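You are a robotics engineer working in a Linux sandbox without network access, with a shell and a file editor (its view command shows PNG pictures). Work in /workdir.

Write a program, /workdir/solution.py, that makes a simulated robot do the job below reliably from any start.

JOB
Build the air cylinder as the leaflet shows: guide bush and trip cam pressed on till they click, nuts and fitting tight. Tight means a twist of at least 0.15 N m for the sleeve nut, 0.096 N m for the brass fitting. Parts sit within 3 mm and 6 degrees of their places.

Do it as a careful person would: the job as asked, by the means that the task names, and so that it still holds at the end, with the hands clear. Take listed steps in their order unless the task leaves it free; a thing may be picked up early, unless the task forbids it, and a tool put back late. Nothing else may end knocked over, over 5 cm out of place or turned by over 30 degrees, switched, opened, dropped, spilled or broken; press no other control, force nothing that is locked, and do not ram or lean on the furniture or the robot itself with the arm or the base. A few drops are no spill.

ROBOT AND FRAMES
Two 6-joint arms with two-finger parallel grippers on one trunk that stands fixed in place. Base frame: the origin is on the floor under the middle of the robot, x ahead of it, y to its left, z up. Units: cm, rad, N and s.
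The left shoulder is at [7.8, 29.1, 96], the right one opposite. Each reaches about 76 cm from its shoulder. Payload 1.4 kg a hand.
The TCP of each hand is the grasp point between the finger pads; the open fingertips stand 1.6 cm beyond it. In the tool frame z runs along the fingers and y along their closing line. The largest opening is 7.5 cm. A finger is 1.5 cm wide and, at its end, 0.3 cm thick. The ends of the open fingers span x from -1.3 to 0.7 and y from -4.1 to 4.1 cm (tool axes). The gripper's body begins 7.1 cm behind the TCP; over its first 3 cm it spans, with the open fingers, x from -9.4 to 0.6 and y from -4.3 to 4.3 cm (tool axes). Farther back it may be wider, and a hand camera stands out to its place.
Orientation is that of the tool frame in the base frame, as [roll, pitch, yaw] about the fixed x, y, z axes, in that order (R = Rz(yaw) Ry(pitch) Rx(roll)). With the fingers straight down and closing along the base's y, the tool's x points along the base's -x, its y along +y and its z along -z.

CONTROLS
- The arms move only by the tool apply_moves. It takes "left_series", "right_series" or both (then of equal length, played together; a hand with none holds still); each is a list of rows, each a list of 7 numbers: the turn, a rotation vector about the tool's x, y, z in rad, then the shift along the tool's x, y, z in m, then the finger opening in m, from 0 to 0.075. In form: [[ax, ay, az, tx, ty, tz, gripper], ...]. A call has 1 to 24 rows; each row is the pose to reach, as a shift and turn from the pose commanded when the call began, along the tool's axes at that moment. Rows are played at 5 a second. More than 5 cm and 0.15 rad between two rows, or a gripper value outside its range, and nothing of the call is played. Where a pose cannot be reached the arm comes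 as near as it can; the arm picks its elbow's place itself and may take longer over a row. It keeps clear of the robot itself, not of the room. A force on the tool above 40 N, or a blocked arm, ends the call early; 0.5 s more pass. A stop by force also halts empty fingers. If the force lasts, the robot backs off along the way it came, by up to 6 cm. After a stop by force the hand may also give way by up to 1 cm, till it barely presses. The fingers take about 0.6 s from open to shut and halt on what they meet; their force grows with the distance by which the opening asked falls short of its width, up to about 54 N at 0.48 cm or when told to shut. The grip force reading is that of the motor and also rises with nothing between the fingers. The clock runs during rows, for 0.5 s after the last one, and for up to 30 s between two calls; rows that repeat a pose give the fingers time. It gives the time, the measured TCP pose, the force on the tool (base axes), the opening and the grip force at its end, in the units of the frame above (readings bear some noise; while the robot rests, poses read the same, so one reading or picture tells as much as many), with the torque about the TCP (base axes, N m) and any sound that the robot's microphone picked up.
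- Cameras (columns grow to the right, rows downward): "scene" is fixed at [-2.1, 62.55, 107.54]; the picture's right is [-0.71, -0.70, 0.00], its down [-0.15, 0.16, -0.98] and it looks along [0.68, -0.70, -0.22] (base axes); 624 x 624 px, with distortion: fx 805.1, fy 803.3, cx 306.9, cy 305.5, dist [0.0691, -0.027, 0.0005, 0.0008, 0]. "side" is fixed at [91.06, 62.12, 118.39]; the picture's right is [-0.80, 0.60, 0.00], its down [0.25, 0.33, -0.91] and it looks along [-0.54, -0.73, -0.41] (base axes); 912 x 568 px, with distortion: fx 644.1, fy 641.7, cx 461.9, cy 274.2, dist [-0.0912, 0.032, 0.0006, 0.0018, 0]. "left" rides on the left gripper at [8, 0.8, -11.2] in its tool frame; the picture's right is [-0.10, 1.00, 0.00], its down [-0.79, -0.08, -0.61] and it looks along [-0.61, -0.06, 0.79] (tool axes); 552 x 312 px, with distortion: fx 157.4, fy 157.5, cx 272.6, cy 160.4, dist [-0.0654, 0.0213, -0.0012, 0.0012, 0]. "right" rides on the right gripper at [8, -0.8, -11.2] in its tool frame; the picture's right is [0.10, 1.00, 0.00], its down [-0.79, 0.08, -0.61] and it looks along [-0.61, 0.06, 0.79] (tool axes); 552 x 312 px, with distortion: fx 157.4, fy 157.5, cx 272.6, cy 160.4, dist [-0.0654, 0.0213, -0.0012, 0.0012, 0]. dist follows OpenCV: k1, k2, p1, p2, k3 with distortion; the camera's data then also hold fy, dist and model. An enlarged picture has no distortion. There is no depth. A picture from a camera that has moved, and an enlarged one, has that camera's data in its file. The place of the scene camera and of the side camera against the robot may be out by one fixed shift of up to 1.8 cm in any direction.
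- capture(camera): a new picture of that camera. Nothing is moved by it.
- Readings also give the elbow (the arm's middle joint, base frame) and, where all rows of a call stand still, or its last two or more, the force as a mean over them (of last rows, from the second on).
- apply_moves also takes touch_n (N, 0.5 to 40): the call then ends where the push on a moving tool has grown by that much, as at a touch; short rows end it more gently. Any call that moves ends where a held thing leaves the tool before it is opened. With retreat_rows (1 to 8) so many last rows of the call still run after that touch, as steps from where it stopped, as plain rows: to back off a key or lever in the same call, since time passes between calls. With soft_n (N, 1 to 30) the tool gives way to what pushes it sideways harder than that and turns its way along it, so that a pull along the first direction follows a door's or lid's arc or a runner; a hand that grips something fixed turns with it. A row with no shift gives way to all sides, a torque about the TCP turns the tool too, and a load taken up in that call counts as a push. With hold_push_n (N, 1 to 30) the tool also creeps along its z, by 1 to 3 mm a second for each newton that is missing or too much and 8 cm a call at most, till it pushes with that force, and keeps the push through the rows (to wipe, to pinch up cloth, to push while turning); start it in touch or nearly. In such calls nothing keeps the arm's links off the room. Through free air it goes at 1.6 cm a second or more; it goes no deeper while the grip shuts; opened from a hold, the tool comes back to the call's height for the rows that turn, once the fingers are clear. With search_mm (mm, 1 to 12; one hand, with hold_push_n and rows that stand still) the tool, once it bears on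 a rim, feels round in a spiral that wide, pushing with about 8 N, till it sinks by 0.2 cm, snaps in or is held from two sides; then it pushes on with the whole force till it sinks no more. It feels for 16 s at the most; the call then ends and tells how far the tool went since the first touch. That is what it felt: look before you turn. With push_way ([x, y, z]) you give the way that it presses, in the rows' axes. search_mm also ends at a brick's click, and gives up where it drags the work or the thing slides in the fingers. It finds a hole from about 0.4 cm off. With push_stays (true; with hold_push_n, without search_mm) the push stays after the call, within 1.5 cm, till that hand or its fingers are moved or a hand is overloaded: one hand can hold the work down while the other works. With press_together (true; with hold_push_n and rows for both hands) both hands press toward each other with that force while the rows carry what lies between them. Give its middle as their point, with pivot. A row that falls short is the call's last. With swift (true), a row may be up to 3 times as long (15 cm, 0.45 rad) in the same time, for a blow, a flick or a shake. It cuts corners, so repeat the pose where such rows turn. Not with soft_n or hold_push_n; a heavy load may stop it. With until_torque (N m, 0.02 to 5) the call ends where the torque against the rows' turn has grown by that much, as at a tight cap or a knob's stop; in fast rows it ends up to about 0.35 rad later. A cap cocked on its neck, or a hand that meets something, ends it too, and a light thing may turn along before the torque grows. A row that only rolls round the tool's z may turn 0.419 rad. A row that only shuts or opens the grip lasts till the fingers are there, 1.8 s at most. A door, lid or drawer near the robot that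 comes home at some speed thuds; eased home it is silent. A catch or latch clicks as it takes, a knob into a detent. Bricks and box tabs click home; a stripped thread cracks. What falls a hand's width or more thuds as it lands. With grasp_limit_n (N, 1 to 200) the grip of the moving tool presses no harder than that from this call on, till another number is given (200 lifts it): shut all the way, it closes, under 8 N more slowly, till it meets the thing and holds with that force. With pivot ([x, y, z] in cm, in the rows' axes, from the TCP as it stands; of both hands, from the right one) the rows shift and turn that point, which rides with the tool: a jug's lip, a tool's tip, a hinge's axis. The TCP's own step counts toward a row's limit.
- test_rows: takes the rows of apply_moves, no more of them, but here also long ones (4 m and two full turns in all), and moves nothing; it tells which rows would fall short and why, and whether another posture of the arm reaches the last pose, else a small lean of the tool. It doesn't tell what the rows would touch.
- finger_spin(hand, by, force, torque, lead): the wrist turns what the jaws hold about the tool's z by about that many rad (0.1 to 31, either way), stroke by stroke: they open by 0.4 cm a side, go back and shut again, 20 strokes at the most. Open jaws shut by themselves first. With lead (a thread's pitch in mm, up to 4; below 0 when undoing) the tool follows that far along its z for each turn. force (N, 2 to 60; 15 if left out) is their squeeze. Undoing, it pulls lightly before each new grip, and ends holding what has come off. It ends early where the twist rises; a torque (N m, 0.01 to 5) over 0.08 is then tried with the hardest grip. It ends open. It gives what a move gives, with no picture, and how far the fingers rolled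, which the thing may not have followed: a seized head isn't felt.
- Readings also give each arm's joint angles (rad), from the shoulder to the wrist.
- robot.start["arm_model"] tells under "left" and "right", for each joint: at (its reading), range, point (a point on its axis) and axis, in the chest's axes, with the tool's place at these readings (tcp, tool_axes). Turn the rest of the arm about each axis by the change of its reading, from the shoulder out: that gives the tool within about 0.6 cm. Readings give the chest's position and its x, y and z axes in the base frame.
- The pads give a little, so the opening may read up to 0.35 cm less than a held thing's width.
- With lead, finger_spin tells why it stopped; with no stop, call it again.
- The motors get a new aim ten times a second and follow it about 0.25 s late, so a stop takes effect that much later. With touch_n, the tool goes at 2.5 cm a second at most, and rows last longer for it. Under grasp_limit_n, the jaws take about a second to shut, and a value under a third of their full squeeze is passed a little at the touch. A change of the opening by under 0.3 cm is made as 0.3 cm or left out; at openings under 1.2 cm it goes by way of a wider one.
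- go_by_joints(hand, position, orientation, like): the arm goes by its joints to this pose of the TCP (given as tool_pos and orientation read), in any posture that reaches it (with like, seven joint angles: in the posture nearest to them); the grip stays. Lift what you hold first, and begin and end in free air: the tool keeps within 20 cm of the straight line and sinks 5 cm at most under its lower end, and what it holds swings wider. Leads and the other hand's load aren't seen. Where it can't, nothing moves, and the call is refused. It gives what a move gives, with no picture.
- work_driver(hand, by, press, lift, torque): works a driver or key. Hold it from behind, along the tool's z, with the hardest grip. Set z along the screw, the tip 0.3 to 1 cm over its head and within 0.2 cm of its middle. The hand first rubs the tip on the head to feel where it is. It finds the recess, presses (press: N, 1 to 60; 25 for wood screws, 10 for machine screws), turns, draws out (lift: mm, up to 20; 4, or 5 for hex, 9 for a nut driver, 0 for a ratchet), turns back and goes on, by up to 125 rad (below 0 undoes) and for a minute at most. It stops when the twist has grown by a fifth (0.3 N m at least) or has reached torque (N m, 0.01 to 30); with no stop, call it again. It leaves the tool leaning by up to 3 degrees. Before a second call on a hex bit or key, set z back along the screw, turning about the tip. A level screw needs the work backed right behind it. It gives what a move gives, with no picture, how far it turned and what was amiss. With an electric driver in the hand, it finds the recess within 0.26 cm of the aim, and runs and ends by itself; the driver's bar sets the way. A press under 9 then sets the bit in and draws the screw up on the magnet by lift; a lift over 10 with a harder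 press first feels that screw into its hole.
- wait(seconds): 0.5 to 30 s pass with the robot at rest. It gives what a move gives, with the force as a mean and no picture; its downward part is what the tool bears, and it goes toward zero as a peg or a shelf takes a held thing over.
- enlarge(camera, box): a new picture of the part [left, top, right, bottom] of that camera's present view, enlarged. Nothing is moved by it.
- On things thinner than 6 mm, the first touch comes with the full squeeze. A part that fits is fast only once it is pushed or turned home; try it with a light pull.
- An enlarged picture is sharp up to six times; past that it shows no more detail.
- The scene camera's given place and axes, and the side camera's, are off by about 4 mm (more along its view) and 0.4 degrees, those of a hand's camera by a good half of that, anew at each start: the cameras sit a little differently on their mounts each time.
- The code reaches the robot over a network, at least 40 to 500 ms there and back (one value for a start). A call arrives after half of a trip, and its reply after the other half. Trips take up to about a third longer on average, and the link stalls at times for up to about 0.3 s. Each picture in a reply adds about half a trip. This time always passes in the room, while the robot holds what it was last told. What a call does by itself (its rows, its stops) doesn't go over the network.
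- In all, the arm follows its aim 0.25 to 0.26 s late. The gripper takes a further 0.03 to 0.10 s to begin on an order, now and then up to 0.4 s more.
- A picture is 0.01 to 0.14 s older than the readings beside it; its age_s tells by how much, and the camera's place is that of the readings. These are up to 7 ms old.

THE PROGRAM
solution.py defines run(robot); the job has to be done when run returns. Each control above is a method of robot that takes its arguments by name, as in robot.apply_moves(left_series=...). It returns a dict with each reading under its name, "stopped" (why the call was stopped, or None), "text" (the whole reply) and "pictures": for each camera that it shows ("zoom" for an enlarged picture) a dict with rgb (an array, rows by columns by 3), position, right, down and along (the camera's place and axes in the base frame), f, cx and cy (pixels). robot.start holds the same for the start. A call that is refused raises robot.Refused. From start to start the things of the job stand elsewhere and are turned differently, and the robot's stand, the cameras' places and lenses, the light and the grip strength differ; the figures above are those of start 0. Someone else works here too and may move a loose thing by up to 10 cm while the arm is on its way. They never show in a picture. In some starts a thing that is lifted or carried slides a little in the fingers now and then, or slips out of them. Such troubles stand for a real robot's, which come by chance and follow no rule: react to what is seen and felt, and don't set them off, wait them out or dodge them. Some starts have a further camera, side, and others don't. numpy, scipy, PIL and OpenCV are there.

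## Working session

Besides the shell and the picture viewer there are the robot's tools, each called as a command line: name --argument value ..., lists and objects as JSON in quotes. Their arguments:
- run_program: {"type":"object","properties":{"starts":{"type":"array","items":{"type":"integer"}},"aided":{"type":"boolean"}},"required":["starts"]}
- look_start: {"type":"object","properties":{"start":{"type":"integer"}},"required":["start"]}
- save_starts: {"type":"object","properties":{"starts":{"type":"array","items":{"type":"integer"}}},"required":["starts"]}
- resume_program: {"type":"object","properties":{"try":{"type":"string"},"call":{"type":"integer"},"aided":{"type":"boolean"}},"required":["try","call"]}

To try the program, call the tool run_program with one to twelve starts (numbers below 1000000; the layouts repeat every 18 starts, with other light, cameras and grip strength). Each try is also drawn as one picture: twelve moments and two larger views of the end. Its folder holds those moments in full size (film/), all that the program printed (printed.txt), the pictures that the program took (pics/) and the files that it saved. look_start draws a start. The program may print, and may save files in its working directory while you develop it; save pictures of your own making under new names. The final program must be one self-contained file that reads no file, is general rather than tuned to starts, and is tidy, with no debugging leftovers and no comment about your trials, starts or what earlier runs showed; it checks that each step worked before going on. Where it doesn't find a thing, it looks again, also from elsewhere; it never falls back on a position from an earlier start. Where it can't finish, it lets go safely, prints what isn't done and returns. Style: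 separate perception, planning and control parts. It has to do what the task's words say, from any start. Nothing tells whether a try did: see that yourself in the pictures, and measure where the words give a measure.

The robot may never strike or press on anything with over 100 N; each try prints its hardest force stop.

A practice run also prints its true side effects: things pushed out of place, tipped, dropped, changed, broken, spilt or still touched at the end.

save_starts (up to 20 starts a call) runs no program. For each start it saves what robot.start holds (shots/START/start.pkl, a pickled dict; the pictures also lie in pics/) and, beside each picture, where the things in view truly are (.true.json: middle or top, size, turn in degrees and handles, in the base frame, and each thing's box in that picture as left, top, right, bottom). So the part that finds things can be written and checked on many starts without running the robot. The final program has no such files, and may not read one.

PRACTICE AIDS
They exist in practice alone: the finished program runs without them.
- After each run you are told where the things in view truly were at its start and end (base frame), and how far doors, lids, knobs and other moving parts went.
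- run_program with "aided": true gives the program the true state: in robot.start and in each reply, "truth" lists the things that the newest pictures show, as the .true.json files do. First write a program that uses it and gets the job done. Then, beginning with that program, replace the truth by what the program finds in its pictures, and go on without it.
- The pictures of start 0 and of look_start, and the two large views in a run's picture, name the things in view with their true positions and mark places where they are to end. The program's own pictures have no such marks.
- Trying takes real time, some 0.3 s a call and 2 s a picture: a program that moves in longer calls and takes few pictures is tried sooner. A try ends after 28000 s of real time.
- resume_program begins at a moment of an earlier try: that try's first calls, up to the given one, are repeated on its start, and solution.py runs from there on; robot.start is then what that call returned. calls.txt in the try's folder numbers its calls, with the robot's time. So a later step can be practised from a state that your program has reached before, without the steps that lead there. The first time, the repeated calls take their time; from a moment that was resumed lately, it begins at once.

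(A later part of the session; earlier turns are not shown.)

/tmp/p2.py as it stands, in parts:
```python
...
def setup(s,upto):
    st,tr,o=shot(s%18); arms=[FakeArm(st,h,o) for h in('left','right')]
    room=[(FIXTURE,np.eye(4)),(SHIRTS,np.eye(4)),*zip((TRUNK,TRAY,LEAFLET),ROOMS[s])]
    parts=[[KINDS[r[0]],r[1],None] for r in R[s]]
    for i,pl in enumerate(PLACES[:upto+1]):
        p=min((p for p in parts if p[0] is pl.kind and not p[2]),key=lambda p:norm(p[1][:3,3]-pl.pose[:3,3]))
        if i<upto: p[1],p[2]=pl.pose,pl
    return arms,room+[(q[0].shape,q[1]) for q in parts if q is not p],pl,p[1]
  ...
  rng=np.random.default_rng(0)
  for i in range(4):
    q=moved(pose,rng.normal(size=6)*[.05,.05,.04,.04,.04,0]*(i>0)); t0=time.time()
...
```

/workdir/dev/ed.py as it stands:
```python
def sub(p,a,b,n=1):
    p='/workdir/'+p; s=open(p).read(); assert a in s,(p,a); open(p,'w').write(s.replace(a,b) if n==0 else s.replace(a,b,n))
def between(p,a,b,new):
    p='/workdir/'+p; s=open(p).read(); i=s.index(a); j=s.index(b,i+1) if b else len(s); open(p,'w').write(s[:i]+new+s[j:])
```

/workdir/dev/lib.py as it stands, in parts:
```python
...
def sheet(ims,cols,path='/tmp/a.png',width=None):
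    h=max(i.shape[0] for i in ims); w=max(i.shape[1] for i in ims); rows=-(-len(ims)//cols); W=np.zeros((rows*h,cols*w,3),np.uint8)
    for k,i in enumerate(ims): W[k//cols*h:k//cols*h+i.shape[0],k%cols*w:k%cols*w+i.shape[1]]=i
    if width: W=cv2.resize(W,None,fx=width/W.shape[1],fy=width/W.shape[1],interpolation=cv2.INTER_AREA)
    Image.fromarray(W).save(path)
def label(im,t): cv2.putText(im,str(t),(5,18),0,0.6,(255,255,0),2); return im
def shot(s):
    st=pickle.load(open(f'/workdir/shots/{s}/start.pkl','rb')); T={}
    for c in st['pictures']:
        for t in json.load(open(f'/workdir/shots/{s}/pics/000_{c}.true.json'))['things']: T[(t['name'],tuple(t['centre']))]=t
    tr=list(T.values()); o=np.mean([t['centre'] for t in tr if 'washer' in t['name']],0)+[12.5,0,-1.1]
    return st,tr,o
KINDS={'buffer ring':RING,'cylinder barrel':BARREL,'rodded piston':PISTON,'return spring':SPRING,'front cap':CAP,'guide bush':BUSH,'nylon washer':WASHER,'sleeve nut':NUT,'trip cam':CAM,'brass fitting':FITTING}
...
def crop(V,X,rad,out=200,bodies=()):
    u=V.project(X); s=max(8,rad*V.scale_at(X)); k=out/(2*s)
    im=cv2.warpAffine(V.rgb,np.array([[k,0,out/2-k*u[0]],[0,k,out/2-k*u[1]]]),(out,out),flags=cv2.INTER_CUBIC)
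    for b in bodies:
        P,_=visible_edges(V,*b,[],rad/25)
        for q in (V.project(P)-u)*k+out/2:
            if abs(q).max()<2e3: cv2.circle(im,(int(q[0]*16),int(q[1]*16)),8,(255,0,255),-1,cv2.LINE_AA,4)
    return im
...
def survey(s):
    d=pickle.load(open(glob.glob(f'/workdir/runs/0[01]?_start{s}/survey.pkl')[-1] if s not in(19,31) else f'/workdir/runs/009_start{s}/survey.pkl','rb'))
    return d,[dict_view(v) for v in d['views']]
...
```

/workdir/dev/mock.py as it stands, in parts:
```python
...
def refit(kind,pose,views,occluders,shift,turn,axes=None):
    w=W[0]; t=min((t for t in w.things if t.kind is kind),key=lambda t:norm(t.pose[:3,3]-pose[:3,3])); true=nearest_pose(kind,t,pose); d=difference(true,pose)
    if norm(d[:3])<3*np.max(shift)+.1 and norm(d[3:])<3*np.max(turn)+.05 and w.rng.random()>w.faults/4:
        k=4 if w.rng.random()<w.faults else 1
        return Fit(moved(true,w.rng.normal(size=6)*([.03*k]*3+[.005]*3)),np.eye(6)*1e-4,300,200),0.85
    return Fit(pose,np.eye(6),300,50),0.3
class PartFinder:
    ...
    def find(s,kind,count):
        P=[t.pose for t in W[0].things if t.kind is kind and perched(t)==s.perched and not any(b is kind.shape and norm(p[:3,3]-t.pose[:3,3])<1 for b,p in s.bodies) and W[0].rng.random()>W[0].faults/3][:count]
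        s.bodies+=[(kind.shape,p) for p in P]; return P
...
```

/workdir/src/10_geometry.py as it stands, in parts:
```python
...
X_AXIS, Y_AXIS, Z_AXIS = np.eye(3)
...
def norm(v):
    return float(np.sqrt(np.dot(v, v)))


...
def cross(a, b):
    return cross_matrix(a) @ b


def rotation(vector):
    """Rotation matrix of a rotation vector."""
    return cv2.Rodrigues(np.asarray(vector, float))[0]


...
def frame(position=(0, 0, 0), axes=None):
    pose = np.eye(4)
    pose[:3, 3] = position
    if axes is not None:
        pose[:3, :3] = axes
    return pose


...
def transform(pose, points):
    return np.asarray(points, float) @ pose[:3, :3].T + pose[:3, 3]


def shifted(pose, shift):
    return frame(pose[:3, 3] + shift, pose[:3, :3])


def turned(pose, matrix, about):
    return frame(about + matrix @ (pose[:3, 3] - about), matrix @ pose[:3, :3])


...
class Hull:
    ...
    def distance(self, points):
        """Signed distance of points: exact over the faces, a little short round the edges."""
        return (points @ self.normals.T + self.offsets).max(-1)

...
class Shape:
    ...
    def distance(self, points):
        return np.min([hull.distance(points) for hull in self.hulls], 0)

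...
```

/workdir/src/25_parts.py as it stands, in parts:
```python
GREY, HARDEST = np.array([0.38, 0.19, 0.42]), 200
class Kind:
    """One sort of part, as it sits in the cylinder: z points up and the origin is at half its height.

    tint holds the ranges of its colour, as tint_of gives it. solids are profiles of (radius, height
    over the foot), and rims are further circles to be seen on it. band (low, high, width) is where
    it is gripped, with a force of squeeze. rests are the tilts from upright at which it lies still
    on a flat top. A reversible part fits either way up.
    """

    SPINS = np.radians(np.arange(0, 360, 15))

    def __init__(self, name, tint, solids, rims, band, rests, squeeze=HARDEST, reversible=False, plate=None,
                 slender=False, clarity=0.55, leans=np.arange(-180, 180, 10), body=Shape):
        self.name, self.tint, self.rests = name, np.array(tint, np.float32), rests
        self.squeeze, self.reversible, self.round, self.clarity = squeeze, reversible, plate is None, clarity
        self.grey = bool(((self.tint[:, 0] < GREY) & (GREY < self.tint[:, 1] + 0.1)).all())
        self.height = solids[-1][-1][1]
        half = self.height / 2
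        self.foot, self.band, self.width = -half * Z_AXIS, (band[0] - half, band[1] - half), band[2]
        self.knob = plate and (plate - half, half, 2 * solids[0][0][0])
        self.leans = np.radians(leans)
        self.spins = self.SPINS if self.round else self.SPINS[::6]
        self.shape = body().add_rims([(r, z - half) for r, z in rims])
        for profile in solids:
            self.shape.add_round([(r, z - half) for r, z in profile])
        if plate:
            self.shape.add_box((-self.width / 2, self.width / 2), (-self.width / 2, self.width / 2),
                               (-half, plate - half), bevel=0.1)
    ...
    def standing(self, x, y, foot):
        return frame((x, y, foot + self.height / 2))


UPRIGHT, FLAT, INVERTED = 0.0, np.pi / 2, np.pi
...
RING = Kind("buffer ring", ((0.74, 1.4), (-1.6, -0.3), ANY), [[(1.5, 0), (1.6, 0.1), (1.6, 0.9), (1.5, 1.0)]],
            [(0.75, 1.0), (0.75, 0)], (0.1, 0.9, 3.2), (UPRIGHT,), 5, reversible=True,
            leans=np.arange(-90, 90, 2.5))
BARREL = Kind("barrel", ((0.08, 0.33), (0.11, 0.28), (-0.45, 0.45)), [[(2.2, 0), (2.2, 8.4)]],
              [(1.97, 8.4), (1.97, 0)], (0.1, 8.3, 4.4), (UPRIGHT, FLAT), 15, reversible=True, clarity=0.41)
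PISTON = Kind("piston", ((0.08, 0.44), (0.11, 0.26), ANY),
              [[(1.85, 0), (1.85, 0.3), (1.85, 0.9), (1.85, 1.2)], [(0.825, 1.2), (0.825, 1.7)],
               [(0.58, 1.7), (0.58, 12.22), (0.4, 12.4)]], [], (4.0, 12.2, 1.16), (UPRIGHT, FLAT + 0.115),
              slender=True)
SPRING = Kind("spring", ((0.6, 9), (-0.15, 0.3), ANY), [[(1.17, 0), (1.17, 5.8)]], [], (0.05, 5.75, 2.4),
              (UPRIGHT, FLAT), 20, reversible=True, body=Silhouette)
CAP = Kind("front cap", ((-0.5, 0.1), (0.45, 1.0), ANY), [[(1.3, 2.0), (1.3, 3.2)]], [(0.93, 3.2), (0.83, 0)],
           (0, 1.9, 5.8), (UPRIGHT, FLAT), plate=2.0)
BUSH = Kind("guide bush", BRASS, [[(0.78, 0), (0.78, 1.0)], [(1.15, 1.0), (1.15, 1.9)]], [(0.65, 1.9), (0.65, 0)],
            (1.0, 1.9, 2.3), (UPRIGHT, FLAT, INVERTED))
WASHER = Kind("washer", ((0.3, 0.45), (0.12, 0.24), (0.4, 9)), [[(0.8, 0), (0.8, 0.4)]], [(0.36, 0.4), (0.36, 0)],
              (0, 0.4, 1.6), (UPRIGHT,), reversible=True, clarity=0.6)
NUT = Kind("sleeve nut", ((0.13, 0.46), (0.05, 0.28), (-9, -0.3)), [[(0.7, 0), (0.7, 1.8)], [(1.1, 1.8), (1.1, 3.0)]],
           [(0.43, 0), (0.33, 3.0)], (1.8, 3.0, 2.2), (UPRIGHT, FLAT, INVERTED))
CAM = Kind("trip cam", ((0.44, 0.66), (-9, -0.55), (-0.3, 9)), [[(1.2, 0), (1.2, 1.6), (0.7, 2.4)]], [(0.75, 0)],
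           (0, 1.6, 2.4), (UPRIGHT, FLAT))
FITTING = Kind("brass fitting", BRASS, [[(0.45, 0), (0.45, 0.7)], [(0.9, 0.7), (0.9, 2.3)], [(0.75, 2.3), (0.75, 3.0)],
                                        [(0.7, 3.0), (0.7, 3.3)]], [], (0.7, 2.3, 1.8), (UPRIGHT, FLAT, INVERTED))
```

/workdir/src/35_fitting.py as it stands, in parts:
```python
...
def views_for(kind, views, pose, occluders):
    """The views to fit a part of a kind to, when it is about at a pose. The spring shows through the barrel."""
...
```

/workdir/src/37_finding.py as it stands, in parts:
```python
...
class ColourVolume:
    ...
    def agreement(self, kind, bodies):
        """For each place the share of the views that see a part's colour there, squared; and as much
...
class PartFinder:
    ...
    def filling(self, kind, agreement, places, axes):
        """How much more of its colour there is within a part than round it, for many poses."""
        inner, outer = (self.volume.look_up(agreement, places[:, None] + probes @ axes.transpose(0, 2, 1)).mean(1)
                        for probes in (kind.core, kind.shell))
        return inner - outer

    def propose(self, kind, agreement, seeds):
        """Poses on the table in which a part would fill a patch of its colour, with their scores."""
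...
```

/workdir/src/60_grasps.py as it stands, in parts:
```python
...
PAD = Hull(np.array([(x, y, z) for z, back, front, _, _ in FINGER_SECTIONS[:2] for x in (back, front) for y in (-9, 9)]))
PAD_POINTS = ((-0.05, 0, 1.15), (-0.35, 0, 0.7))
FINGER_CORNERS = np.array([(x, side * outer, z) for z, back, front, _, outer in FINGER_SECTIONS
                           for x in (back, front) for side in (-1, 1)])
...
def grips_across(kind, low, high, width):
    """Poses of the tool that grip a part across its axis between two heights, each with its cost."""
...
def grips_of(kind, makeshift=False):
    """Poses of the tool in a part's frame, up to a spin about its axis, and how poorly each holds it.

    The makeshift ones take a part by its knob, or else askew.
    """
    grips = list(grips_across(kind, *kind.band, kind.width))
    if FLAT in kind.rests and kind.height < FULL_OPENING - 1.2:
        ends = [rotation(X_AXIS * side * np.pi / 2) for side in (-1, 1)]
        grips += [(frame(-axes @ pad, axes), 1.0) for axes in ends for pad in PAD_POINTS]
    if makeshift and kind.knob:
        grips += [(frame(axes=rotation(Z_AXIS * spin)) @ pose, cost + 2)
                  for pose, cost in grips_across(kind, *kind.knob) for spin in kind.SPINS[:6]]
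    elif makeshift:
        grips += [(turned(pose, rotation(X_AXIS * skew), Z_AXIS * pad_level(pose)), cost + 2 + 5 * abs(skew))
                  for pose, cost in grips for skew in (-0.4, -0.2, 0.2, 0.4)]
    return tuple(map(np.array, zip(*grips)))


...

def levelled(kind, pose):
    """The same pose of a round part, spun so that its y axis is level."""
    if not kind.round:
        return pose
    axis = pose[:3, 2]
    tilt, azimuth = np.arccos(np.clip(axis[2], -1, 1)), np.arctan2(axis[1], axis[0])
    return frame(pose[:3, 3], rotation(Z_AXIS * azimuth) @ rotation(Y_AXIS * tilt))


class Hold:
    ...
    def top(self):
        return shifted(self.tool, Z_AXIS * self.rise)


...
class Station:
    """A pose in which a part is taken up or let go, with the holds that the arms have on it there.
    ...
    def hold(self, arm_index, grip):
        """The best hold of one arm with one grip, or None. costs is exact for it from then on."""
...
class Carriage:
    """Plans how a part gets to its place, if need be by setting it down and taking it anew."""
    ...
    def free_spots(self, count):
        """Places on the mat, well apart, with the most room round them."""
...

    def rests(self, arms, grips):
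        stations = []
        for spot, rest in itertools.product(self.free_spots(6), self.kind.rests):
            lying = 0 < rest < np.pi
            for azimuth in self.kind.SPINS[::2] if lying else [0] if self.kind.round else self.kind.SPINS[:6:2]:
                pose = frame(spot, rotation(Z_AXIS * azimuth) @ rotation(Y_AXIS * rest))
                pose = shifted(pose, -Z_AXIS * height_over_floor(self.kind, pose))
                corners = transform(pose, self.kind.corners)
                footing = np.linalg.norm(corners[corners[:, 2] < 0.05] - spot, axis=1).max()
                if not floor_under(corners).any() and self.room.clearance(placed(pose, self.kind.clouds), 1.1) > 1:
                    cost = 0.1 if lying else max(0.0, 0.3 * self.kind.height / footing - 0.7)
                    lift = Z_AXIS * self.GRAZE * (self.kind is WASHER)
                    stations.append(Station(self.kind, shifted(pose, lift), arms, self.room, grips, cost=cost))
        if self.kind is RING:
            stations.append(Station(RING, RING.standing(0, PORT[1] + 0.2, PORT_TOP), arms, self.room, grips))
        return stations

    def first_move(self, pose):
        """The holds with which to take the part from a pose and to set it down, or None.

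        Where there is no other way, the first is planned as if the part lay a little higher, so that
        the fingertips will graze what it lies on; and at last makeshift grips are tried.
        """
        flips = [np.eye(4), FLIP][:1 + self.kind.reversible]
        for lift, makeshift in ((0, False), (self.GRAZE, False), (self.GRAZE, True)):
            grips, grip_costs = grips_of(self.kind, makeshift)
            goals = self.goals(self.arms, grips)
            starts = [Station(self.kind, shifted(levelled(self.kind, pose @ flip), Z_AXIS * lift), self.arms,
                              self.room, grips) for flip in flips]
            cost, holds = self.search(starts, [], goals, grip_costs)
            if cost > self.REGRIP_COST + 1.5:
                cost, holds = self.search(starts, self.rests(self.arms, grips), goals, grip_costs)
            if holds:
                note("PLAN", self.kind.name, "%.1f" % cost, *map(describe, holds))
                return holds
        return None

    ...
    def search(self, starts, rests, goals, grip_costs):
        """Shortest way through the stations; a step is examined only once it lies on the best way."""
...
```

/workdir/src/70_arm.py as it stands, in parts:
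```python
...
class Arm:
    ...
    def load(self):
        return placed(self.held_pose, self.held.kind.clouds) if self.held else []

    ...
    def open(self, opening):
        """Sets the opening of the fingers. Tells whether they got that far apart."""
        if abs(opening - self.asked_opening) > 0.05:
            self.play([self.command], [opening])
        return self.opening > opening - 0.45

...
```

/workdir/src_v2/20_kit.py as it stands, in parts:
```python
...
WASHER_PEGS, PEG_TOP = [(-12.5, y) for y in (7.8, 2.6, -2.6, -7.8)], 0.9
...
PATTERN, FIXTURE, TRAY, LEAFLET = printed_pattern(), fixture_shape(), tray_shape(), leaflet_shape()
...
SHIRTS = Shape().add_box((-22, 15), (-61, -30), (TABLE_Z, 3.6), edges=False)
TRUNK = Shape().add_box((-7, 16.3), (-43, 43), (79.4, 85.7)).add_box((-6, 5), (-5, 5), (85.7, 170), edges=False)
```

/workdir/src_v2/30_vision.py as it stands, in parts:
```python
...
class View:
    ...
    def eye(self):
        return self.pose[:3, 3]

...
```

```bash
cd /workdir && cat > /tmp/p3.py <<'E'
exec(open('/tmp/p2.py').read().split("if __name__")[0])
arms,bodies,pl,pose=setup(31,5)
pose=frame((-23.7,23.8,0.15),rotation(X_AXIS*np.pi))
C=Carriage(pl,arms,bodies); grips,gc=grips_of(BUSH)
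lean=np.round(np.degrees(np.arctan2(np.einsum('ij,ij->i',grips[:,:3,2],np.cross(grips[:,:3,1],Z_AXIS)),-grips[:,2,2])))
S=Station(BUSH,shifted(levelled(BUSH,pose),Z_AXIS*.25),arms,C.room,grips); Rs=C.rests(arms,grips)
lying=[r for r in Rs if abs(r.pose[2,2])<.3]
for i in range(len(grips)):
    if abs(lean[i])>=120:
        T=S.pose@grips[i]; low=transform(T,FINGER_CORNERS)[:,2].min()+0.8
        print(i,lean[i],'cost %.2f'%gc[i],'low %.2f'%low,'start',S.costs[:,i],bool(S.hold(0,i)),'rest',np.min([r.costs[:,i] for r in lying],0))
E
export OMP_NUM_THREADS=1 OPENBLAS_NUM_THREADS=1; python3 /tmp/p3.py
```

```text
0 -180.0 cost 0.30 low -0.45 start [inf inf] False rest [inf inf]
1 -180.0 cost 0.15 low -0.23 start [inf inf] False rest [inf inf]
2 -180.0 cost 0.50 low -0.68 start [inf inf] False rest [inf inf]
3 -180.0 cost 0.15 low -0.00 start [inf inf] False rest [inf inf]
4 -180.0 cost 0.15 low -0.45 start [inf inf] False rest [inf inf]
5 -180.0 cost 0.25 low 0.22 start [0.023 0.   ] True rest [inf inf]
6 -180.0 cost 0.00 low -0.23 start [inf inf] False rest [inf inf]
7 -180.0 cost 0.62 low 0.45 start [0.023 0.   ] True rest [inf inf]
8 -180.0 cost 0.00 low -0.00 start [inf inf] False rest [inf inf]
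9 -180.0 cost 0.10 low 0.22 start [0.023 0.   ] True rest [inf inf]
10 -180.0 cost 0.47 low 0.45 start [0.023 0.   ] True rest [inf inf]
11 -170.0 cost 0.28 low -0.54 start [inf inf] False rest [inf inf]
12 -170.0 cost 0.15 low -0.31 start [inf inf] False rest [inf inf]
13 -170.0 cost 0.50 low -0.81 start [inf inf] False rest [inf inf]
14 -170.0 cost 0.15 low -0.09 start [inf inf] False rest [inf inf]
15 -170.0 cost 0.13 low -0.58 start [inf inf] False rest [inf inf]
16 -170.0 cost 0.25 low 0.14 start [inf inf] False rest [inf inf]
17 -170.0 cost 0.00 low -0.36 start [inf inf] False rest [inf inf]
18 -170.0 cost 0.60 low 0.36 start [0.027 0.005] True rest [inf inf]
19 -170.0 cost 0.00 low -0.13 start [inf inf] False rest [inf inf]
20 -170.0 cost 0.08 low 0.09 start [inf inf] False rest [inf inf]
21 -170.0 cost 0.45 low 0.32 start [0.027 0.005] True rest [inf inf]
22 -160.0 cost 0.18 low -0.61 start [inf inf] False rest [inf inf]
23 -160.0 cost 0.15 low -0.38 start [inf inf] False rest [inf inf]
24 -160.0 cost 0.45 low -0.91 start [inf inf] False rest [inf inf]
25 -160.0 cost 0.15 low -0.16 start [inf inf] False rest [inf inf]
26 -160.0 cost 0.08 low -0.68 start [inf inf] False rest [inf inf]
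27 -160.0 cost 0.23 low 0.07 start [inf inf] False rest [inf inf]
28 -160.0 cost 0.00 low -0.46 start [inf inf] False rest [inf inf]
29 -160.0 cost 0.57 low 0.29 start [0.041 0.018] True rest [inf inf]
30 -160.0 cost 0.00 low -0.23 start [inf inf] False rest [inf inf]
31 -160.0 cost 0.03 low -0.01 start [inf inf] False rest [inf inf]
32 -160.0 cost 0.38 low 0.22 start [0.041 0.018] True rest [inf inf]
33 -150.0 cost 0.15 low -0.66 start [inf inf] False rest [inf inf]
34 -150.0 cost 0.15 low -0.43 start [inf inf] False rest [inf inf]
35 -150.0 cost 0.35 low -0.97 start [inf inf] False rest [inf inf]
36 -150.0 cost 0.15 low -0.21 start [inf inf] False rest [inf inf]
37 -150.0 cost 0.00 low -0.75 start [inf inf] False rest [inf inf]
38 -150.0 cost 0.15 low 0.02 start [inf inf] False rest [inf inf]
39 -150.0 cost 0.00 low -0.52 start [inf inf] False rest [inf inf]
40 -150.0 cost 0.53 low 0.24 start [0.063 0.04 ] True rest [inf inf]
41 -150.0 cost 0.00 low -0.30 start [inf inf] False rest [inf inf]
42 -150.0 cost 0.00 low -0.07 start [inf inf] False rest [inf inf]
43 -150.0 cost 0.28 low 0.15 start [inf inf] False rest [inf inf]
44 -140.0 cost 0.15 low -0.69 start [inf inf] False rest [inf inf]
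45 -140.0 cost 0.57 low -1.23 start [inf inf] False rest [inf inf]
46 -140.0 cost 0.15 low -0.47 start [inf inf] False rest [inf inf]
47 -140.0 cost 0.20 low -1.00 start [inf inf] False rest [inf inf]
48 -140.0 cost 0.15 low -0.24 start [inf inf] False rest [inf inf]
49 -140.0 cost 0.00 low -0.78 start [inf inf] False rest [inf inf]
50 -140.0 cost 0.15 low -0.02 start [inf inf] False rest [inf inf]
51 -140.0 cost 0.00 low -0.55 start [inf inf] False rest [inf inf]
52 -140.0 cost 0.43 low 0.21 start [0.093 0.07 ] True rest [inf inf]
53 -140.0 cost 0.00 low -0.33 start [inf inf] False rest [inf inf]
54 -140.0 cost 0.80 low 0.43 start [0.093 0.07 ] True rest [inf inf]
55 -140.0 cost 0.00 low -0.10 start [inf inf] False rest [inf inf]
56 -140.0 cost 0.05 low 0.12 start [inf inf] False rest [inf inf]
57 -130.0 cost 0.15 low -0.70 start [inf inf] False rest [inf inf]
58 -130.0 cost 0.33 low -1.22 start [inf inf] False rest [inf inf]
59 -130.0 cost 0.15 low -0.48 start [inf inf] False rest [inf inf]
60 -130.0 cost 0.00 low -1.00 start [inf inf] False rest [inf inf]
61 -130.0 cost 0.15 low -0.25 start [inf inf] False rest [0.564   inf]
62 -130.0 cost 0.00 low -0.77 start [inf inf] False rest [inf inf]
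63 -130.0 cost 0.15 low -0.03 start [inf inf] False rest [0.542   inf]
64 -130.0 cost 0.00 low -0.55 start [inf inf] False rest [inf inf]
65 -130.0 cost 0.28 low 0.20 start [0.13  0.107] True rest [0.52  inf]
66 -130.0 cost 0.00 low -0.32 start [inf inf] False rest [0.571   inf]
67 -130.0 cost 0.65 low 0.42 start [0.13  0.107] True rest [0.497   inf]
68 -130.0 cost 0.00 low -0.10 start [inf inf] False rest [0.549   inf]
69 -130.0 cost 0.18 low 0.13 start [inf inf] False rest [0.527   inf]
70 -120.0 cost 0.15 low -0.69 start [inf inf] False rest [0.621 0.14 ]
71 -120.0 cost 0.00 low -1.18 start [inf inf] False rest [0.662 0.399]
72 -120.0 cost 0.15 low -0.47 start [inf inf] False rest [0.601 0.14 ]
73 -120.0 cost 0.00 low -0.95 start [inf inf] False rest [0.643 0.445]
74 -120.0 cost 0.15 low -0.24 start [inf inf] False rest [0.582 0.14 ]
75 -120.0 cost 0.00 low -0.73 start [inf inf] False rest [0.624 0.44 ]
76 -120.0 cost 0.15 low -0.02 start [inf inf] False rest [0.562 0.14 ]
77 -120.0 cost 0.00 low -0.50 start [inf inf] False rest [0.604 0.419]
78 -120.0 cost 0.35 low 0.21 start [inf inf] False rest [0.542 0.14 ]
79 -120.0 cost 0.00 low -0.28 start [inf inf] False rest [0.585 0.397]
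80 -120.0 cost 0.72 low 0.43 start [inf inf] False rest [0.523 0.14 ]
81 -120.0 cost 0.00 low -0.05 start [inf inf] False rest [0.565 0.375]
82 -120.0 cost 0.38 low 0.17 start [inf inf] False rest [0.545 0.352]
351 120.0 cost 0.45 low -4.95 start [inf inf] False rest [inf inf]
352 120.0 cost 0.80 low -4.76 start [inf inf] False rest [0.14 0.14]
353 120.0 cost 0.08 low -4.73 start [inf inf] False rest [inf inf]
354 120.0 cost 0.43 low -4.54 start [inf inf] False rest [0.14 0.14]
355 120.0 cost 0.00 low -4.50 start [inf inf] False rest [inf inf]
356 120.0 cost 0.15 low -4.31 start [inf inf] False rest [0.14 0.14]
357 120.0 cost 0.00 low -4.28 start [inf inf] False rest [inf inf]
358 120.0 cost 0.18 low -4.09 start [inf inf] False rest [0.14 0.14]
359 120.0 cost 0.00 low -4.05 start [inf inf] False rest [inf inf]
360 120.0 cost 0.55 low -3.86 start [inf inf] False rest [0.14 0.14]
361 120.0 cost 0.28 low -3.83 start [inf inf] False rest [inf inf]
362 120.0 cost 0.62 low -3.60 start [inf inf] False rest [inf inf]
363 130.0 cost 0.33 low -3.26 start [inf inf] False rest [inf inf]
364 130.0 cost 0.67 low -2.97 start [inf inf] False rest [0.17 0.17]
365 130.0 cost 0.00 low -3.03 start [inf inf] False rest [inf inf]
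366 130.0 cost 0.33 low -2.75 start [inf inf] False rest [0.17 0.17]
367 130.0 cost 0.00 low -2.81 start [inf inf] False rest [inf inf]
368 130.0 cost 0.15 low -2.52 start [inf inf] False rest [0.17 0.17]
369 130.0 cost 0.00 low -2.58 start [inf inf] False rest [inf inf]
370 130.0 cost 0.28 low -2.30 start [inf inf] False rest [0.17 0.17]
371 130.0 cost 0.00 low -2.36 start [inf inf] False rest [inf inf]
372 130.0 cost 0.65 low -2.07 start [inf inf] False rest [0.17 0.17]
373 130.0 cost 0.30 low -2.13 start [inf inf] False rest [inf inf]
374 130.0 cost 0.65 low -1.91 start [inf inf] False rest [inf inf]
375 140.0 cost 0.57 low -1.46 start [inf inf] False rest [inf inf]
376 140.0 cost 0.50 low -1.09 start [inf inf] False rest [0.207 0.207]
377 140.0 cost 0.20 low -1.24 start [inf inf] False rest [inf inf]
378 140.0 cost 0.15 low -0.86 start [inf inf] False rest [0.207 0.207]
379 140.0 cost 0.00 low -1.01 start [inf inf] False rest [inf inf]
380 140.0 cost 0.15 low -0.64 start [inf inf] False rest [0.207 0.207]
381 140.0 cost 0.00 low -0.79 start [inf inf] False rest [inf inf]
382 140.0 cost 0.43 low -0.41 start [inf inf] False rest [0.207 0.207]
383 140.0 cost 0.00 low -0.56 start [inf inf] False rest [inf inf]
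384 140.0 cost 0.80 low -0.19 start [inf inf] False rest [0.207 0.207]
385 140.0 cost 0.28 low -0.34 start [inf inf] False rest [inf inf]
386 140.0 cost 0.65 low -0.11 start [inf inf] False rest [inf inf]
387 150.0 cost 0.53 low -0.66 start [inf inf] False rest [inf inf]
388 150.0 cost 0.15 low -0.44 start [inf inf] False rest [inf inf]
389 150.0 cost 0.35 low -0.68 start [inf inf] False rest [inf inf]
390 150.0 cost 0.15 low -0.21 start [inf inf] False rest [inf inf]
391 150.0 cost 0.00 low -0.45 start [inf inf] False rest [inf inf]
392 150.0 cost 0.15 low 0.01 start [inf inf] False rest [inf inf]
393 150.0 cost 0.00 low -0.23 start [inf inf] False rest [inf inf]
394 150.0 cost 0.53 low 0.24 start [0.063 0.04 ] True rest [inf inf]
395 150.0 cost 0.00 low -0.00 start [inf inf] False rest [inf inf]
396 150.0 cost 0.23 low 0.22 start [0.062 0.04 ] True rest [inf inf]
397 150.0 cost 0.60 low 0.45 start [0.062 0.04 ] True rest [inf inf]
398 160.0 cost 0.18 low -0.61 start [inf inf] False rest [inf inf]
399 160.0 cost 0.15 low -0.39 start [inf inf] False rest [inf inf]
400 160.0 cost 0.45 low -0.71 start [inf inf] False rest [inf inf]
401 160.0 cost 0.15 low -0.16 start [inf inf] False rest [inf inf]
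402 160.0 cost 0.08 low -0.48 start [inf inf] False rest [inf inf]
403 160.0 cost 0.23 low 0.06 start [inf inf] False rest [inf inf]
404 160.0 cost 0.00 low -0.26 start [inf inf] False rest [inf inf]
405 160.0 cost 0.57 low 0.29 start [0.041 0.018] True rest [inf inf]
406 160.0 cost 0.00 low -0.03 start [inf inf] False rest [inf inf]
407 160.0 cost 0.13 low 0.19 start [0.041 0.018] True rest [inf inf]
408 160.0 cost 0.50 low 0.42 start [0.041 0.018] True rest [inf inf]
409 170.0 cost 0.28 low -0.54 start [inf inf] False rest [inf inf]
410 170.0 cost 0.15 low -0.31 start [inf inf] False rest [inf inf]
411 170.0 cost 0.50 low -0.70 start [inf inf] False rest [inf inf]
412 170.0 cost 0.15 low -0.09 start [inf inf] False rest [inf inf]
413 170.0 cost 0.13 low -0.48 start [inf inf] False rest [inf inf]
414 170.0 cost 0.25 low 0.14 start [inf inf] False rest [inf inf]
415 170.0 cost 0.00 low -0.25 start [inf inf] False rest [inf inf]
416 170.0 cost 0.60 low 0.36 start [0.027 0.005] True rest [inf inf]
417 170.0 cost 0.00 low -0.03 start [inf inf] False rest [inf inf]
418 170.0 cost 0.08 low 0.20 start [0.027 0.005] True rest [inf inf]
419 170.0 cost 0.45 low 0.42 start [0.027 0.005] True rest [inf inf]
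420 180.0 cost 1.00 low -1.50 start [inf inf] False rest [0.14 0.1 ]
421 180.0 cost 1.00 low -1.50 start [inf inf] False rest [0.559 0.1  ]
422 180.0 cost 1.00 low -1.50 start [inf inf] False rest [0.14 0.1 ]
423 180.0 cost 1.00 low -1.50 start [inf inf] False rest [0.559 0.1  ]
```

```bash
cd /workdir && python3 - <<'E'
exec(open('dev/ed.py').read())
sub('src/25_parts.py','''    over the foot), and rims are further circles to be seen on it. band (low, high, width) is where
    it is gripped, with a force of squeeze. rests are the tilts from upright at which it lies still
    on a flat top. A reversible part fits either way up.''','''    over the foot), and rims are further circles to be seen on it. band (low, high, width) is where
    it is gripped, with a force of squeeze, and knob is a narrower end that will do as well. rests
    are the tilts from upright at which it lies still on a flat top. A reversible part fits either
    way up.''')
sub('src/25_parts.py','''squeeze=HARDEST, reversible=False, plate=None,
                 slender=False,''','''squeeze=HARDEST, reversible=False, plate=None,
                 knob=None, slender=False,''')
sub('src/25_parts.py','self.knob = plate and (plate - half, half, 2 * solids[0][0][0])','self.knob = knob and (knob[0] - half, knob[1] - half, knob[2])')
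sub('src/25_parts.py','(UPRIGHT, FLAT), plate=2.0)','(UPRIGHT, FLAT), plate=2.0, knob=(2.0, 3.2, 2.6))')
sub('src/25_parts.py','(1.0, 1.9, 2.3), (UPRIGHT, FLAT, INVERTED))','(1.0, 1.9, 2.3), (UPRIGHT, FLAT, INVERTED), knob=(0, 1.0, 1.56))')
sub('src/25_parts.py','(1.8, 3.0, 2.2), (UPRIGHT, FLAT, INVERTED))','(1.8, 3.0, 2.2), (UPRIGHT, FLAT, INVERTED), knob=(0, 1.8, 1.4))')
between('src/60_grasps.py','    if makeshift and kind.knob:','def levelled','''    if makeshift and kind.round:
        grips += [(turned(pose, rotation(X_AXIS * skew), Z_AXIS * transform(pose, PAD_POINTS[1])), cost + 2 + 5 * abs(skew))
                  for pose, cost in grips for skew in (-0.4, -0.2, 0.2, 0.4)]
    if makeshift and kind.knob:
        grips += [(frame(axes=rotation(Z_AXIS * spin)) @ pose, cost + 2) for pose, cost in grips_across(kind, *kind.knob)
                  for spin in kind.SPINS[kind.SPINS < kind.spins[1]]]
    return tuple(map(np.array, zip(*grips)))


def grip_width(kind, grips):
    """How wide a part is between the fingers, for one or many poses of the tool in its frame."""
    across = kind.width
    if kind.knob:
        band = (np.outer(np.linspace(*kind.band, 5), Z_AXIS) - grips[..., None, :3, 3]) @ grips[..., :3, :3]
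        across = np.where(PAD.distance(band.reshape(-1, 3)).reshape(band.shape[:-1]).min(-1) < 0, across, kind.knob[2])
    return np.where(np.abs(grips[..., 2, 1]) > 0.7, kind.height, across)


''')
E
grep -n "pad_level" src/*.py; cat > /tmp/p4.py <<'E'
exec(open('/workdir/dev/lib.py').read())
for k in (CAP,BUSH,NUT):
    g,c=grips_of(k); g2,c2=grips_of(k,True); print(k.name,len(g),np.unique(grip_width(k,g),return_counts=True),len(g2),np.unique(grip_width(k,g2),return_counts=True), len(list(grips_across(k,*k.knob))))
E
export OMP_NUM_THREADS=1 OPENBLAS_NUM_THREADS=1; python3 /tmp/p4.py; sed -i 's/for i in range(4):/pose=frame((-23.7,23.8,0.15),rotation(X_AXIS*np.pi))\n  for i in range(4):/' /tmp/p2.py; python3 /tmp/p2.py; cat dev/findtest.py
```

```text
front cap 662 (array([3.2, 5.8]), array([  4, 658])) 950 (array([2.6, 3.2, 5.8]), array([288,   4, 658])) 48
guide bush 424 (array([1.9, 2.3]), array([  4, 420])) 2153 (array([1.56, 1.9 , 2.3 ]), array([  33,   20, 2100])) 33
sleeve nut 444 (array([2.2, 3. ]), array([440,   4])) 2412 (array([1.4, 2.2, 3. ]), array([ 192, 2200,   20])) 192
[[ -1.      0.     -0.011 -23.735]
 [  0.001   0.997  -0.084  23.809]
 [  0.011  -0.084  -0.996   0.083]
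 [  0.      0.      0.      1.   ]] [-59.1  14.  -74.8] [-59.141  14.195 -74.816]
[-23.7   23.8    0.15] [ 0. -0. -1.] 7s [l t50 l-130 r2 c0.1 at [-23.7  23.8   0.4] tilt 180] > [l t39 l-130 r4 c1.7 at [-5.5 18.   1.1] tilt 90] | [l t14 l90 r2 c0.4 at [-5.5 18.   1.1] tilt 90] > [l t90 l90 r5 c1.7 at [ 0.   0.  14.5] tilt 0]
[-23.635  23.847   0.122] [ 0.025 -0.051 -0.998] 5s [l t37 l140 r2 c0.5 at [-23.6  23.8   0.4] tilt 176] > [l t50 l140 r2 c0.2 at [-5.5 18.   1.1] tilt 90] | [l t14 l90 r2 c0.7 at [-5.5 18.   1.1] tilt 90] > [l t90 l90 r5 c1.7 at [ 0.   0.  14.5] tilt 0]
[-23.816  23.789   0.1  ] [ 0.022 -0.029 -0.999] 23s None
[-23.679  23.852   0.145] [ 0.027  0.055 -0.998] 21s None
exec(open('dev/lib.py').read())
R=pickle.load(open('dev/truthfit.pkl','rb'))
def job(s):
    d,V=survey(s); st,tr,o=shot(s%18); T0=time.time(); out=[]
    if len(sys.argv)>1 and sys.argv[1]=='noside': V=[v for v in V if v.camera!='side']
    room=[(FIXTURE,np.eye(4)),(SHIRTS,np.eye(4)),*zip((TRUNK,TRAY,LEAFLET),pickle.load(open('dev/rooms.pkl','rb'))[s])]
    F=PartFinder(V,(-25.5,-33,-0.55),(32,38,13),room)
    for at in WASHER_PEGS: F.take(WASHER,WASHER.standing(*at,.9))
    for k,n in ((RING,1),(SPRING,1),(CAP,1),(CAM,1),(FITTING,1),(BUSH,1),(NUT,4),(BARREL,1),(PISTON,1)):
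        t0=time.time(); P=F.find(k,n); ms=sorted([m[0] for m in F.log])[::-1]
        ok=[1 for p in P for r in R[s] if KINDS[r[0]] is k and norm(p[:3,3]-r[1][:3,3])<(0.2 if k is not SPRING else .35) and (abs if k.reversible else float)(p[:3,2]@r[1][:3,2])>np.cos(.1)]
        out.append(f'{k.name.split()[-1][:4]} '+'/'.join('%d'%(100*m) for m in ms[n-1:n+1])+('' if len(ok)==n else f' XXX{sorted(F.log)[::-1][:n+1]} TRUE {[(r[1][:3,3].round(1).tolist(),r[1][:3,2].round(1).tolist()) for r in R[s] if KINDS[r[0]] is k]}')+(f' ({time.time()-t0:.1f})' if s==18 else ''))
    print(s,'%.0fs'%(time.time()-T0),' '.join(out),flush=True)
import multiprocessing as mp
with mp.Pool(2) as p: p.map(job,[int(a) for a in sys.argv[2:]] or range(18,36))
```

```bash
cd /workdir && cat > /tmp/p3.py <<'E'
exec(open('/tmp/p2.py').read().split("if __name__")[0])
arms,bodies,pl,pose=setup(31,5)
pose=frame((-23.7,23.8,0.12),rotation(X_AXIS*np.pi)@rotation(X_AXIS*0.03))
C=Carriage(pl,arms,bodies); grips,gc=grips_of(BUSH,True); grips,gc=grips[-33:],gc[-33:]
lean=np.round(np.degrees(np.arctan2(np.einsum('ij,ij->i',grips[:,:3,2],np.cross(grips[:,:3,1],Z_AXIS)),-grips[:,2,2])))
S=Station(BUSH,shifted(levelled(BUSH,pose),Z_AXIS*.25),arms,C.room,grips); Rs=C.rests(arms,grips)
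lying=[r for r in Rs if abs(r.pose[2,2])<.3]
print(C.free_spots(6))
for i in range(len(grips)):
    T=S.pose@grips[i]; low=transform(T,FINGER_CORNERS)[:,2].min()+0.8
    print(i,lean[i],'cost %.2f'%gc[i],'low %.2f'%low,'start',S.costs[:,i],bool(S.hold(0,i)),'rest',np.min([r.costs[:,i] for r in lying],0))
E
export OMP_NUM_THREADS=1 OPENBLAS_NUM_THREADS=1; python3 /tmp/p3.py
```

```text
[array([-5.5, 18. ,  0. ]), array([ 2., 24.,  0.]), array([  6.5, -22.5,   0. ]), array([ 8. , 16.5,  0. ]), array([ -4., -18.,   0.]), array([ 9.5, -3. ,  0. ])]
0 -180.0 cost 2.73 low 1.40 start [0. 0.] True rest [inf inf]
1 -180.0 cost 2.65 low 1.44 start [0. 0.] True rest [inf inf]
2 -170.0 cost 2.73 low 1.32 start [0.003 0.004] True rest [inf inf]
3 -170.0 cost 2.62 low 1.32 start [0.003 0.004] True rest [inf inf]
4 -160.0 cost 2.70 low 1.25 start [0.015 0.016] True rest [inf inf]
5 -160.0 cost 2.58 low 1.22 start [0.015 0.016] True rest [inf inf]
6 -130.0 cost 2.80 low 1.42 start [0.1   0.104] True rest [0.394   inf]
7 -120.0 cost 2.85 low 1.43 start [inf inf] False rest [0.432 0.156]
8 -110.0 cost 2.65 low 1.29 start [inf inf] False rest [0.542 0.118]
9 -100.0 cost 2.58 low 1.27 start [inf inf] False rest [0.115 0.105]
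10 -100.0 cost 2.35 low 1.16 start [inf inf] False rest [0.699 0.105]
11 -100.0 cost 2.70 low 1.41 start [inf inf] False rest [0.68  0.105]
12 -90.0 cost 2.58 low 0.98 start [inf inf] False rest [0.11 0.1 ]
13 -90.0 cost 2.35 low 0.95 start [inf inf] False rest [0.886 0.1  ]
14 -90.0 cost 2.72 low 1.20 start [inf inf] False rest [0.868 0.1  ]
15 -80.0 cost 2.58 low -0.36 start [inf inf] False rest [0.115 0.105]
16 -80.0 cost 2.70 low -0.06 start [inf inf] False rest [inf inf]
17 -70.0 cost 2.65 low -1.25 start [inf inf] False rest [inf inf]
18 -60.0 cost 2.85 low -2.56 start [inf inf] False rest [0.14 0.14]
19 -60.0 cost 2.55 low -2.33 start [inf inf] False rest [inf inf]
20 110.0 cost 2.72 low -3.87 start [inf inf] False rest [inf inf]
21 120.0 cost 2.70 low -2.57 start [inf inf] False rest [0.14 0.14]
22 120.0 cost 2.42 low -2.55 start [inf inf] False rest [inf inf]
23 130.0 cost 2.80 low -0.76 start [inf inf] False rest [0.17 0.17]
24 130.0 cost 2.45 low -0.83 start [inf inf] False rest [inf inf]
25 140.0 cost 2.42 low 0.97 start [0.073 0.067] True rest [inf inf]
26 150.0 cost 2.65 low 1.21 start [0.043 0.038] True rest [inf inf]
27 150.0 cost 2.40 low 1.21 start [0.043 0.038] True rest [inf inf]
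28 160.0 cost 2.70 low 1.27 start [0.017 0.017] True rest [inf inf]
29 160.0 cost 2.30 low 1.19 start [0.017 0.017] True rest [inf inf]
30 160.0 cost 2.67 low 1.44 start [0.017 0.017] True rest [inf inf]
31 170.0 cost 2.73 low 1.35 start [0.004 0.004] True rest [inf inf]
32 170.0 cost 2.62 low 1.44 start [0.004 0.004] True rest [inf inf]
```

```bash
cd /workdir && python3 - <<'E'
exec(open('dev/ed.py').read())
sub('src/60_grasps.py','''    def rests(self, arms, grips):
        stations = []
        for spot, rest in itertools.product(self.free_spots(6), self.kind.rests):''','''    def rests(self, arms, grips, makeshift=False):
        """Stations on the mat. In a makeshift one, a part that was upside down is let go so as to topple over."""
        stations, tilts = [], self.kind.rests + (FLAT + 0.35,) * (makeshift and INVERTED in self.kind.rests)
        for spot, rest in itertools.product(self.free_spots(6), tilts):''')
sub('src/60_grasps.py','self.search(starts, self.rests(self.arms, grips), goals','self.search(starts, self.rests(self.arms, grips, makeshift), goals')
E
export OMP_NUM_THREADS=1 OPENBLAS_NUM_THREADS=1; python3 /tmp/p2.py
cat > dev/findtest.py <<'E'
exec(open('dev/lib.py').read())
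def note(*a): pass
R=pickle.load(open('dev/truthfit.pkl','rb'))
def job(s):
    d,V=survey(s); st,tr,o=shot(s%18); T0=time.time(); out=[]
    if len(sys.argv)>1 and sys.argv[1]=='noside': V=[v for v in V if v.camera!='side']
    room=[(FIXTURE,np.eye(4)),(SHIRTS,np.eye(4)),*zip((TRUNK,TRAY,LEAFLET),pickle.load(open('dev/rooms.pkl','rb'))[s])]
    F=PartFinder(V,room+[(WASHER.shape,WASHER.standing(*at,.9)) for at in WASHER_PEGS])
    for k,n in ((RING,1),(SPRING,1),(CAP,1),(CAM,1),(FITTING,1),(BUSH,1),(NUT,4),(BARREL,1),(PISTON,1))[:int(os.environ.get('N',99))]:
        t0=time.time(); P=F.find(k,n); ms=sorted([m[0] for m in F.log])[::-1]
        ok=[1 for p in P for r in R[s] if KINDS[r[0]] is k and norm(p[:3,3]-r[1][:3,3])<(0.2 if k is not SPRING else .35) and (abs if k.reversible else float)(p[:3,2]@r[1][:3,2])>np.cos(.1 if k is not SPRING else .15)]
        out.append(f'{k.name.split()[-1][:4]} '+'/'.join('%d'%(100*m) for m in ms[n-1:n+1])+('' if len(ok)==n else f' XXX{sorted(F.log)[::-1][:n+1]} TRUE {[(r[1][:3,3].round(1).tolist(),r[1][:3,2].round(1).tolist()) for r in R[s] if KINDS[r[0]] is k]}')+(f' ({time.time()-t0:.1f})' if s==18 else ''))
    print(s,'%.0fs'%(time.time()-T0),' '.join(out),flush=True)
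import multiprocessing as mp
with mp.Pool(2) as p: p.map(job,[int(a) for a in sys.argv[2:]] or range(18,36))
E
time python3 dev/findtest.py all
```

```text
[[ -1.      0.     -0.011 -23.735]
 [  0.001   0.997  -0.084  23.809]
 [  0.011  -0.084  -0.996   0.083]
 [  0.      0.      0.      1.   ]] [-59.1  14.  -74.8] [-59.141  14.195 -74.816]
[-23.7   23.8    0.15] [ 0. -0. -1.] 7s [l t50 l-130 r2 c0.1 at [-23.7  23.8   0.4] tilt 180] > [l t39 l-130 r4 c1.7 at [-5.5 18.   1.1] tilt 90] | [l t14 l90 r2 c0.4 at [-5.5 18.   1.1] tilt 90] > [l t90 l90 r5 c1.7 at [ 0.   0.  14.5] tilt 0]
[-23.635  23.847   0.122] [ 0.025 -0.051 -0.998] 5s [l t37 l140 r2 c0.5 at [-23.6  23.8   0.4] tilt 176] > [l t50 l140 r2 c0.2 at [-5.5 18.   1.1] tilt 90] | [l t14 l90 r2 c0.7 at [-5.5 18.   1.1] tilt 90] > [l t90 l90 r5 c1.7 at [ 0.   0.  14.5] tilt 0]
[-23.816  23.789   0.1  ] [ 0.022 -0.029 -0.999] 34s [r t48 l-130 r4 c0.1 at [-23.8  23.8   0.4] tilt 177] > [r t23 l-130 r4 c0.8 at [-5.5 18.   1.4] tilt 110] | [l t20 l90 r2 c0.5 at [-5.5 18.   1.4] tilt 110] > [l t90 l90 r5 c1.7 at [ 0.   0.  14.5] tilt 0]
[-23.679  23.852   0.145] [ 0.027  0.055 -0.998] 29s [r t50 l-130 r4 c0.1 at [-23.7  23.9   0.4] tilt 176] > [r t23 l-130 r4 c0.8 at [-5.5 18.   1.4] tilt 110] | [l t20 l90 r2 c0.5 at [-5.5 18.   1.4] tilt 110] > [l t90 l90 r5 c1.7 at [ 0.   0.  14.5] tilt 0]
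18 36s ring 111 (1.0) spri 140 (1.6) cap 94 (3.5) cam 112 (1.7) fitt 103 (1.7) bush 110 (1.4) nut 94 (5.5) barr 90 (3.1) pist 103/21 (12.9)
21 37s ring 115 spri 133 cap 106 cam 146 fitt 109 bush 132 nut 107 barr 102 pist 111
19 40s ring 125 spri 139 cap 98 cam 123 fitt 92/49 bush 112 nut 99 barr 99 pist 109
22 41s ring 114 spri 147 cap 103 cam 127 fitt 95 bush 96 nut 98 barr 99 pist 107/21
20 32s ring 115 spri 140 cap 93 cam 142 fitt 97 bush 129 nut 101 barr 93 pist 107
23 35s ring 117 spri 146 cap 106 cam 144 fitt 103 bush 117 nut 101 barr 110 pist 112
24 35s ring 117 spri 112 cap 100 cam 133 fitt 90/55 bush 104 nut 90 barr 111 pist 109
27 31s ring 113 spri 136 cap 104 cam 136 fitt 94 bush 109 nut 99 barr 103 pist 108
28 35s ring 108 spri 140 cap 103 cam 134 fitt 112 bush 128 nut 103 barr 99 pist 110
25 36s ring 117 spri 146 cap 102 cam 139 fitt 104 bush 114 nut 99 barr 102 pist 101/19
29 34s ring 105 spri 138 cap 92 cam 137 fitt 101/55 bush 117 nut 99 barr 90 pist 106
26 51s ring 108 spri 134 cap 92 cam 138 fitt 95/55 bush 110 nut 93 barr 94 pist 53/37 XXX[(0.53, [21.7, -12.3, 4.4], [0.8, -0.0, 0.6]), (0.37, [14.5, -2.4, 1.1], [-0.7, -0.7, -0.1])] TRUE [([22.7, 23.5, 0.5], [1.0, -0.1, -0.1])]
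30 37s ring 114 spri 150 cap 94 cam 107 fitt 95/42 bush 109 nut 96/57 barr 105 pist 102
33 37s ring 112 spri 138 cap 87 cam 135 fitt 97/52 bush 91 nut 99 barr 106 pist 101
31 34s ring 117 spri 149 cap 96 cam 138 fitt 104/75 bush 104 nut 98 barr 102 pist 103
34 31s ring 125 spri 138 cap 98 cam 140 fitt 103 bush 114 nut 100 barr 100 pist 101
32 37s ring 113 spri 137 cap 99 cam 136 fitt 105/54 bush 111 nut 93 barr 115 pist 109
35 34s ring 113 spri 140 cap 105 cam 140 fitt 96 bush 126 nut 97 barr 103 pist 104
real	5m38.726s
user	10m28.763s
sys	0m22.614s
```

```bash
cd /workdir && cat > /tmp/p5.py <<'E'
exec(open('/workdir/dev/lib.py').read())
R=pickle.load(open('dev/truthfit.pkl','rb')); s=26
d,V=survey(s)
room=[(FIXTURE,np.eye(4)),(SHIRTS,np.eye(4)),*zip((TRUNK,TRAY,LEAFLET),pickle.load(open('dev/rooms.pkl','rb'))[s])]
true=[r[1] for r in R[s] if KINDS[r[0]] is PISTON][0]
bodies=room+[(KINDS[r[0]].shape,r[1]) for r in R[s] if KINDS[r[0]] is not PISTON]
print(true, room[4][1], room[3][1])
F=PartFinder(V,bodies); ag,seeds=F.volume.agreement(PISTON,bodies)
h=transform(true,PISTON.heart); near=np.linalg.norm(F.volume.points-h,axis=1)<2.5
print('agreement near',(ag.ravel()[near]>.25).sum(),'seeds near',(seeds[near]>0).sum(),'all seeds',(seeds>0).sum(), 'weights',(seeds[near]**2).sum()/(seeds**2).sum())
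print('filling',F.filling(PISTON,ag,true[None,:3,3],true[None,:3,:3]))
P=F.propose(PISTON,ag,seeds); print([(transform(p,PISTON.heart).round(1).tolist(),round(float(sc),2)) for p,sc in P[:25]])
print([(p[:3,3].round(1),p[:3,2].round(1),sc) for p,sc in P if norm(transform(p,PISTON.heart)-h)<3])
vs=views_for(PISTON,V,true,bodies)
fit,m=refit(PISTON,true,V,bodies,.2,.05); print(m,fit.expected)
sheet([label(crop(v,true[:3,3],9,300,[(PISTON.shape,true)]),v.camera) for v in vs],4)
E
export OMP_NUM_THREADS=1 OPENBLAS_NUM_THREADS=1; python3 /tmp/p5.py
```

```text
[[-0.108  0.106  0.989 22.658]
 [-0.001  0.994 -0.107 23.459]
 [-0.994 -0.012 -0.107  0.512]
 [ 0.     0.     0.     1.   ]] [[ 1.     0.028  0.008 18.042]
 [-0.028  1.    -0.001 -1.427]
 [-0.008  0.001  1.     0.203]
 [ 0.     0.     0.     1.   ]] [[ 1.    -0.001 -0.001  3.025]
 [ 0.001  1.     0.001 32.949]
 [ 0.001 -0.001  1.    -0.021]
 [ 0.     0.     0.     1.   ]]
agreement near 308 seeds near 308 all seeds 2289 weights 0.18336819
filling [0.267]
[([2.2, 5.4, 2.2], 0.67), ([-3.2, -5.8, 2.1], 0.67), ([2.6, 6.9, 2.1], 0.64), ([-1.1, 6.9, 2.1], 0.61), ([17.5, -10.5, 1.1], 0.6), ([3.0, -5.3, 2.1], 0.58), ([17.5, -19.6, 2.1], 0.57), ([17.2, -17.5, 2.0], 0.57), ([17.7, 0.4, 1.6], 0.56), ([17.6, 24.1, 1.3], 0.55), ([18.5, 15.4, 1.4], 0.55), ([17.3, -15.8, 1.8], 0.55), ([17.5, -13.7, 1.8], 0.55), ([17.8, 6.9, 1.1], 0.54), ([17.8, -11.4, 1.1], 0.57), ([17.7, -9.8, 1.9], 0.57), ([-3.6, -4.5, 2.7], 0.53), ([18.5, 16.9, 1.7], 0.52), ([17.5, -5.4, 1.4], 0.51), ([17.7, 1.2, 1.4], 0.55), ([17.6, 23.8, 1.5], 0.54), ([17.4, -19.4, 1.6], 0.54), ([2.3, 4.8, 3.1], 0.54), ([18.3, 12.2, 2.0], 0.5), ([18.1, 8.6, 2.1], 0.5)]
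[(array([22.7, 21.8,  0.5]), array([ 0.9, -0.4, -0.1]), np.float32(0.5544961)), (array([12.1, 24.7,  1.1]), array([-1. ,  0.2, -0.1]), np.float32(0.5423532)), (array([22.5, 25.2,  5. ]), array([0.7, 0.1, 0.8]), np.float32(0.5302703)), (array([20.2, 27.3,  5.2]), array([0.3, 0.5, 0.8]), np.float32(0.5003854)), (array([17.1, 28.6,  3.1]), array([-0.1,  0.9,  0.4]), np.float32(0.46420377)), (array([22.5, 27.5,  3.2]), array([0.7, 0.6, 0.4]), np.float32(0.5184972)), (array([16.3, 28.4,  0.9]), array([-0.3,  0.9, -0.2]), np.float32(0.43891996)), (array([20.4, 20. ,  4.4]), array([ 0.4, -0.7,  0.6]), np.float32(0.5142689)), (array([18. , 18.4,  0.5]), array([ 0.1, -1. , -0.1]), np.float32(0.45867723))]
1.0524074072855065 648.0
```

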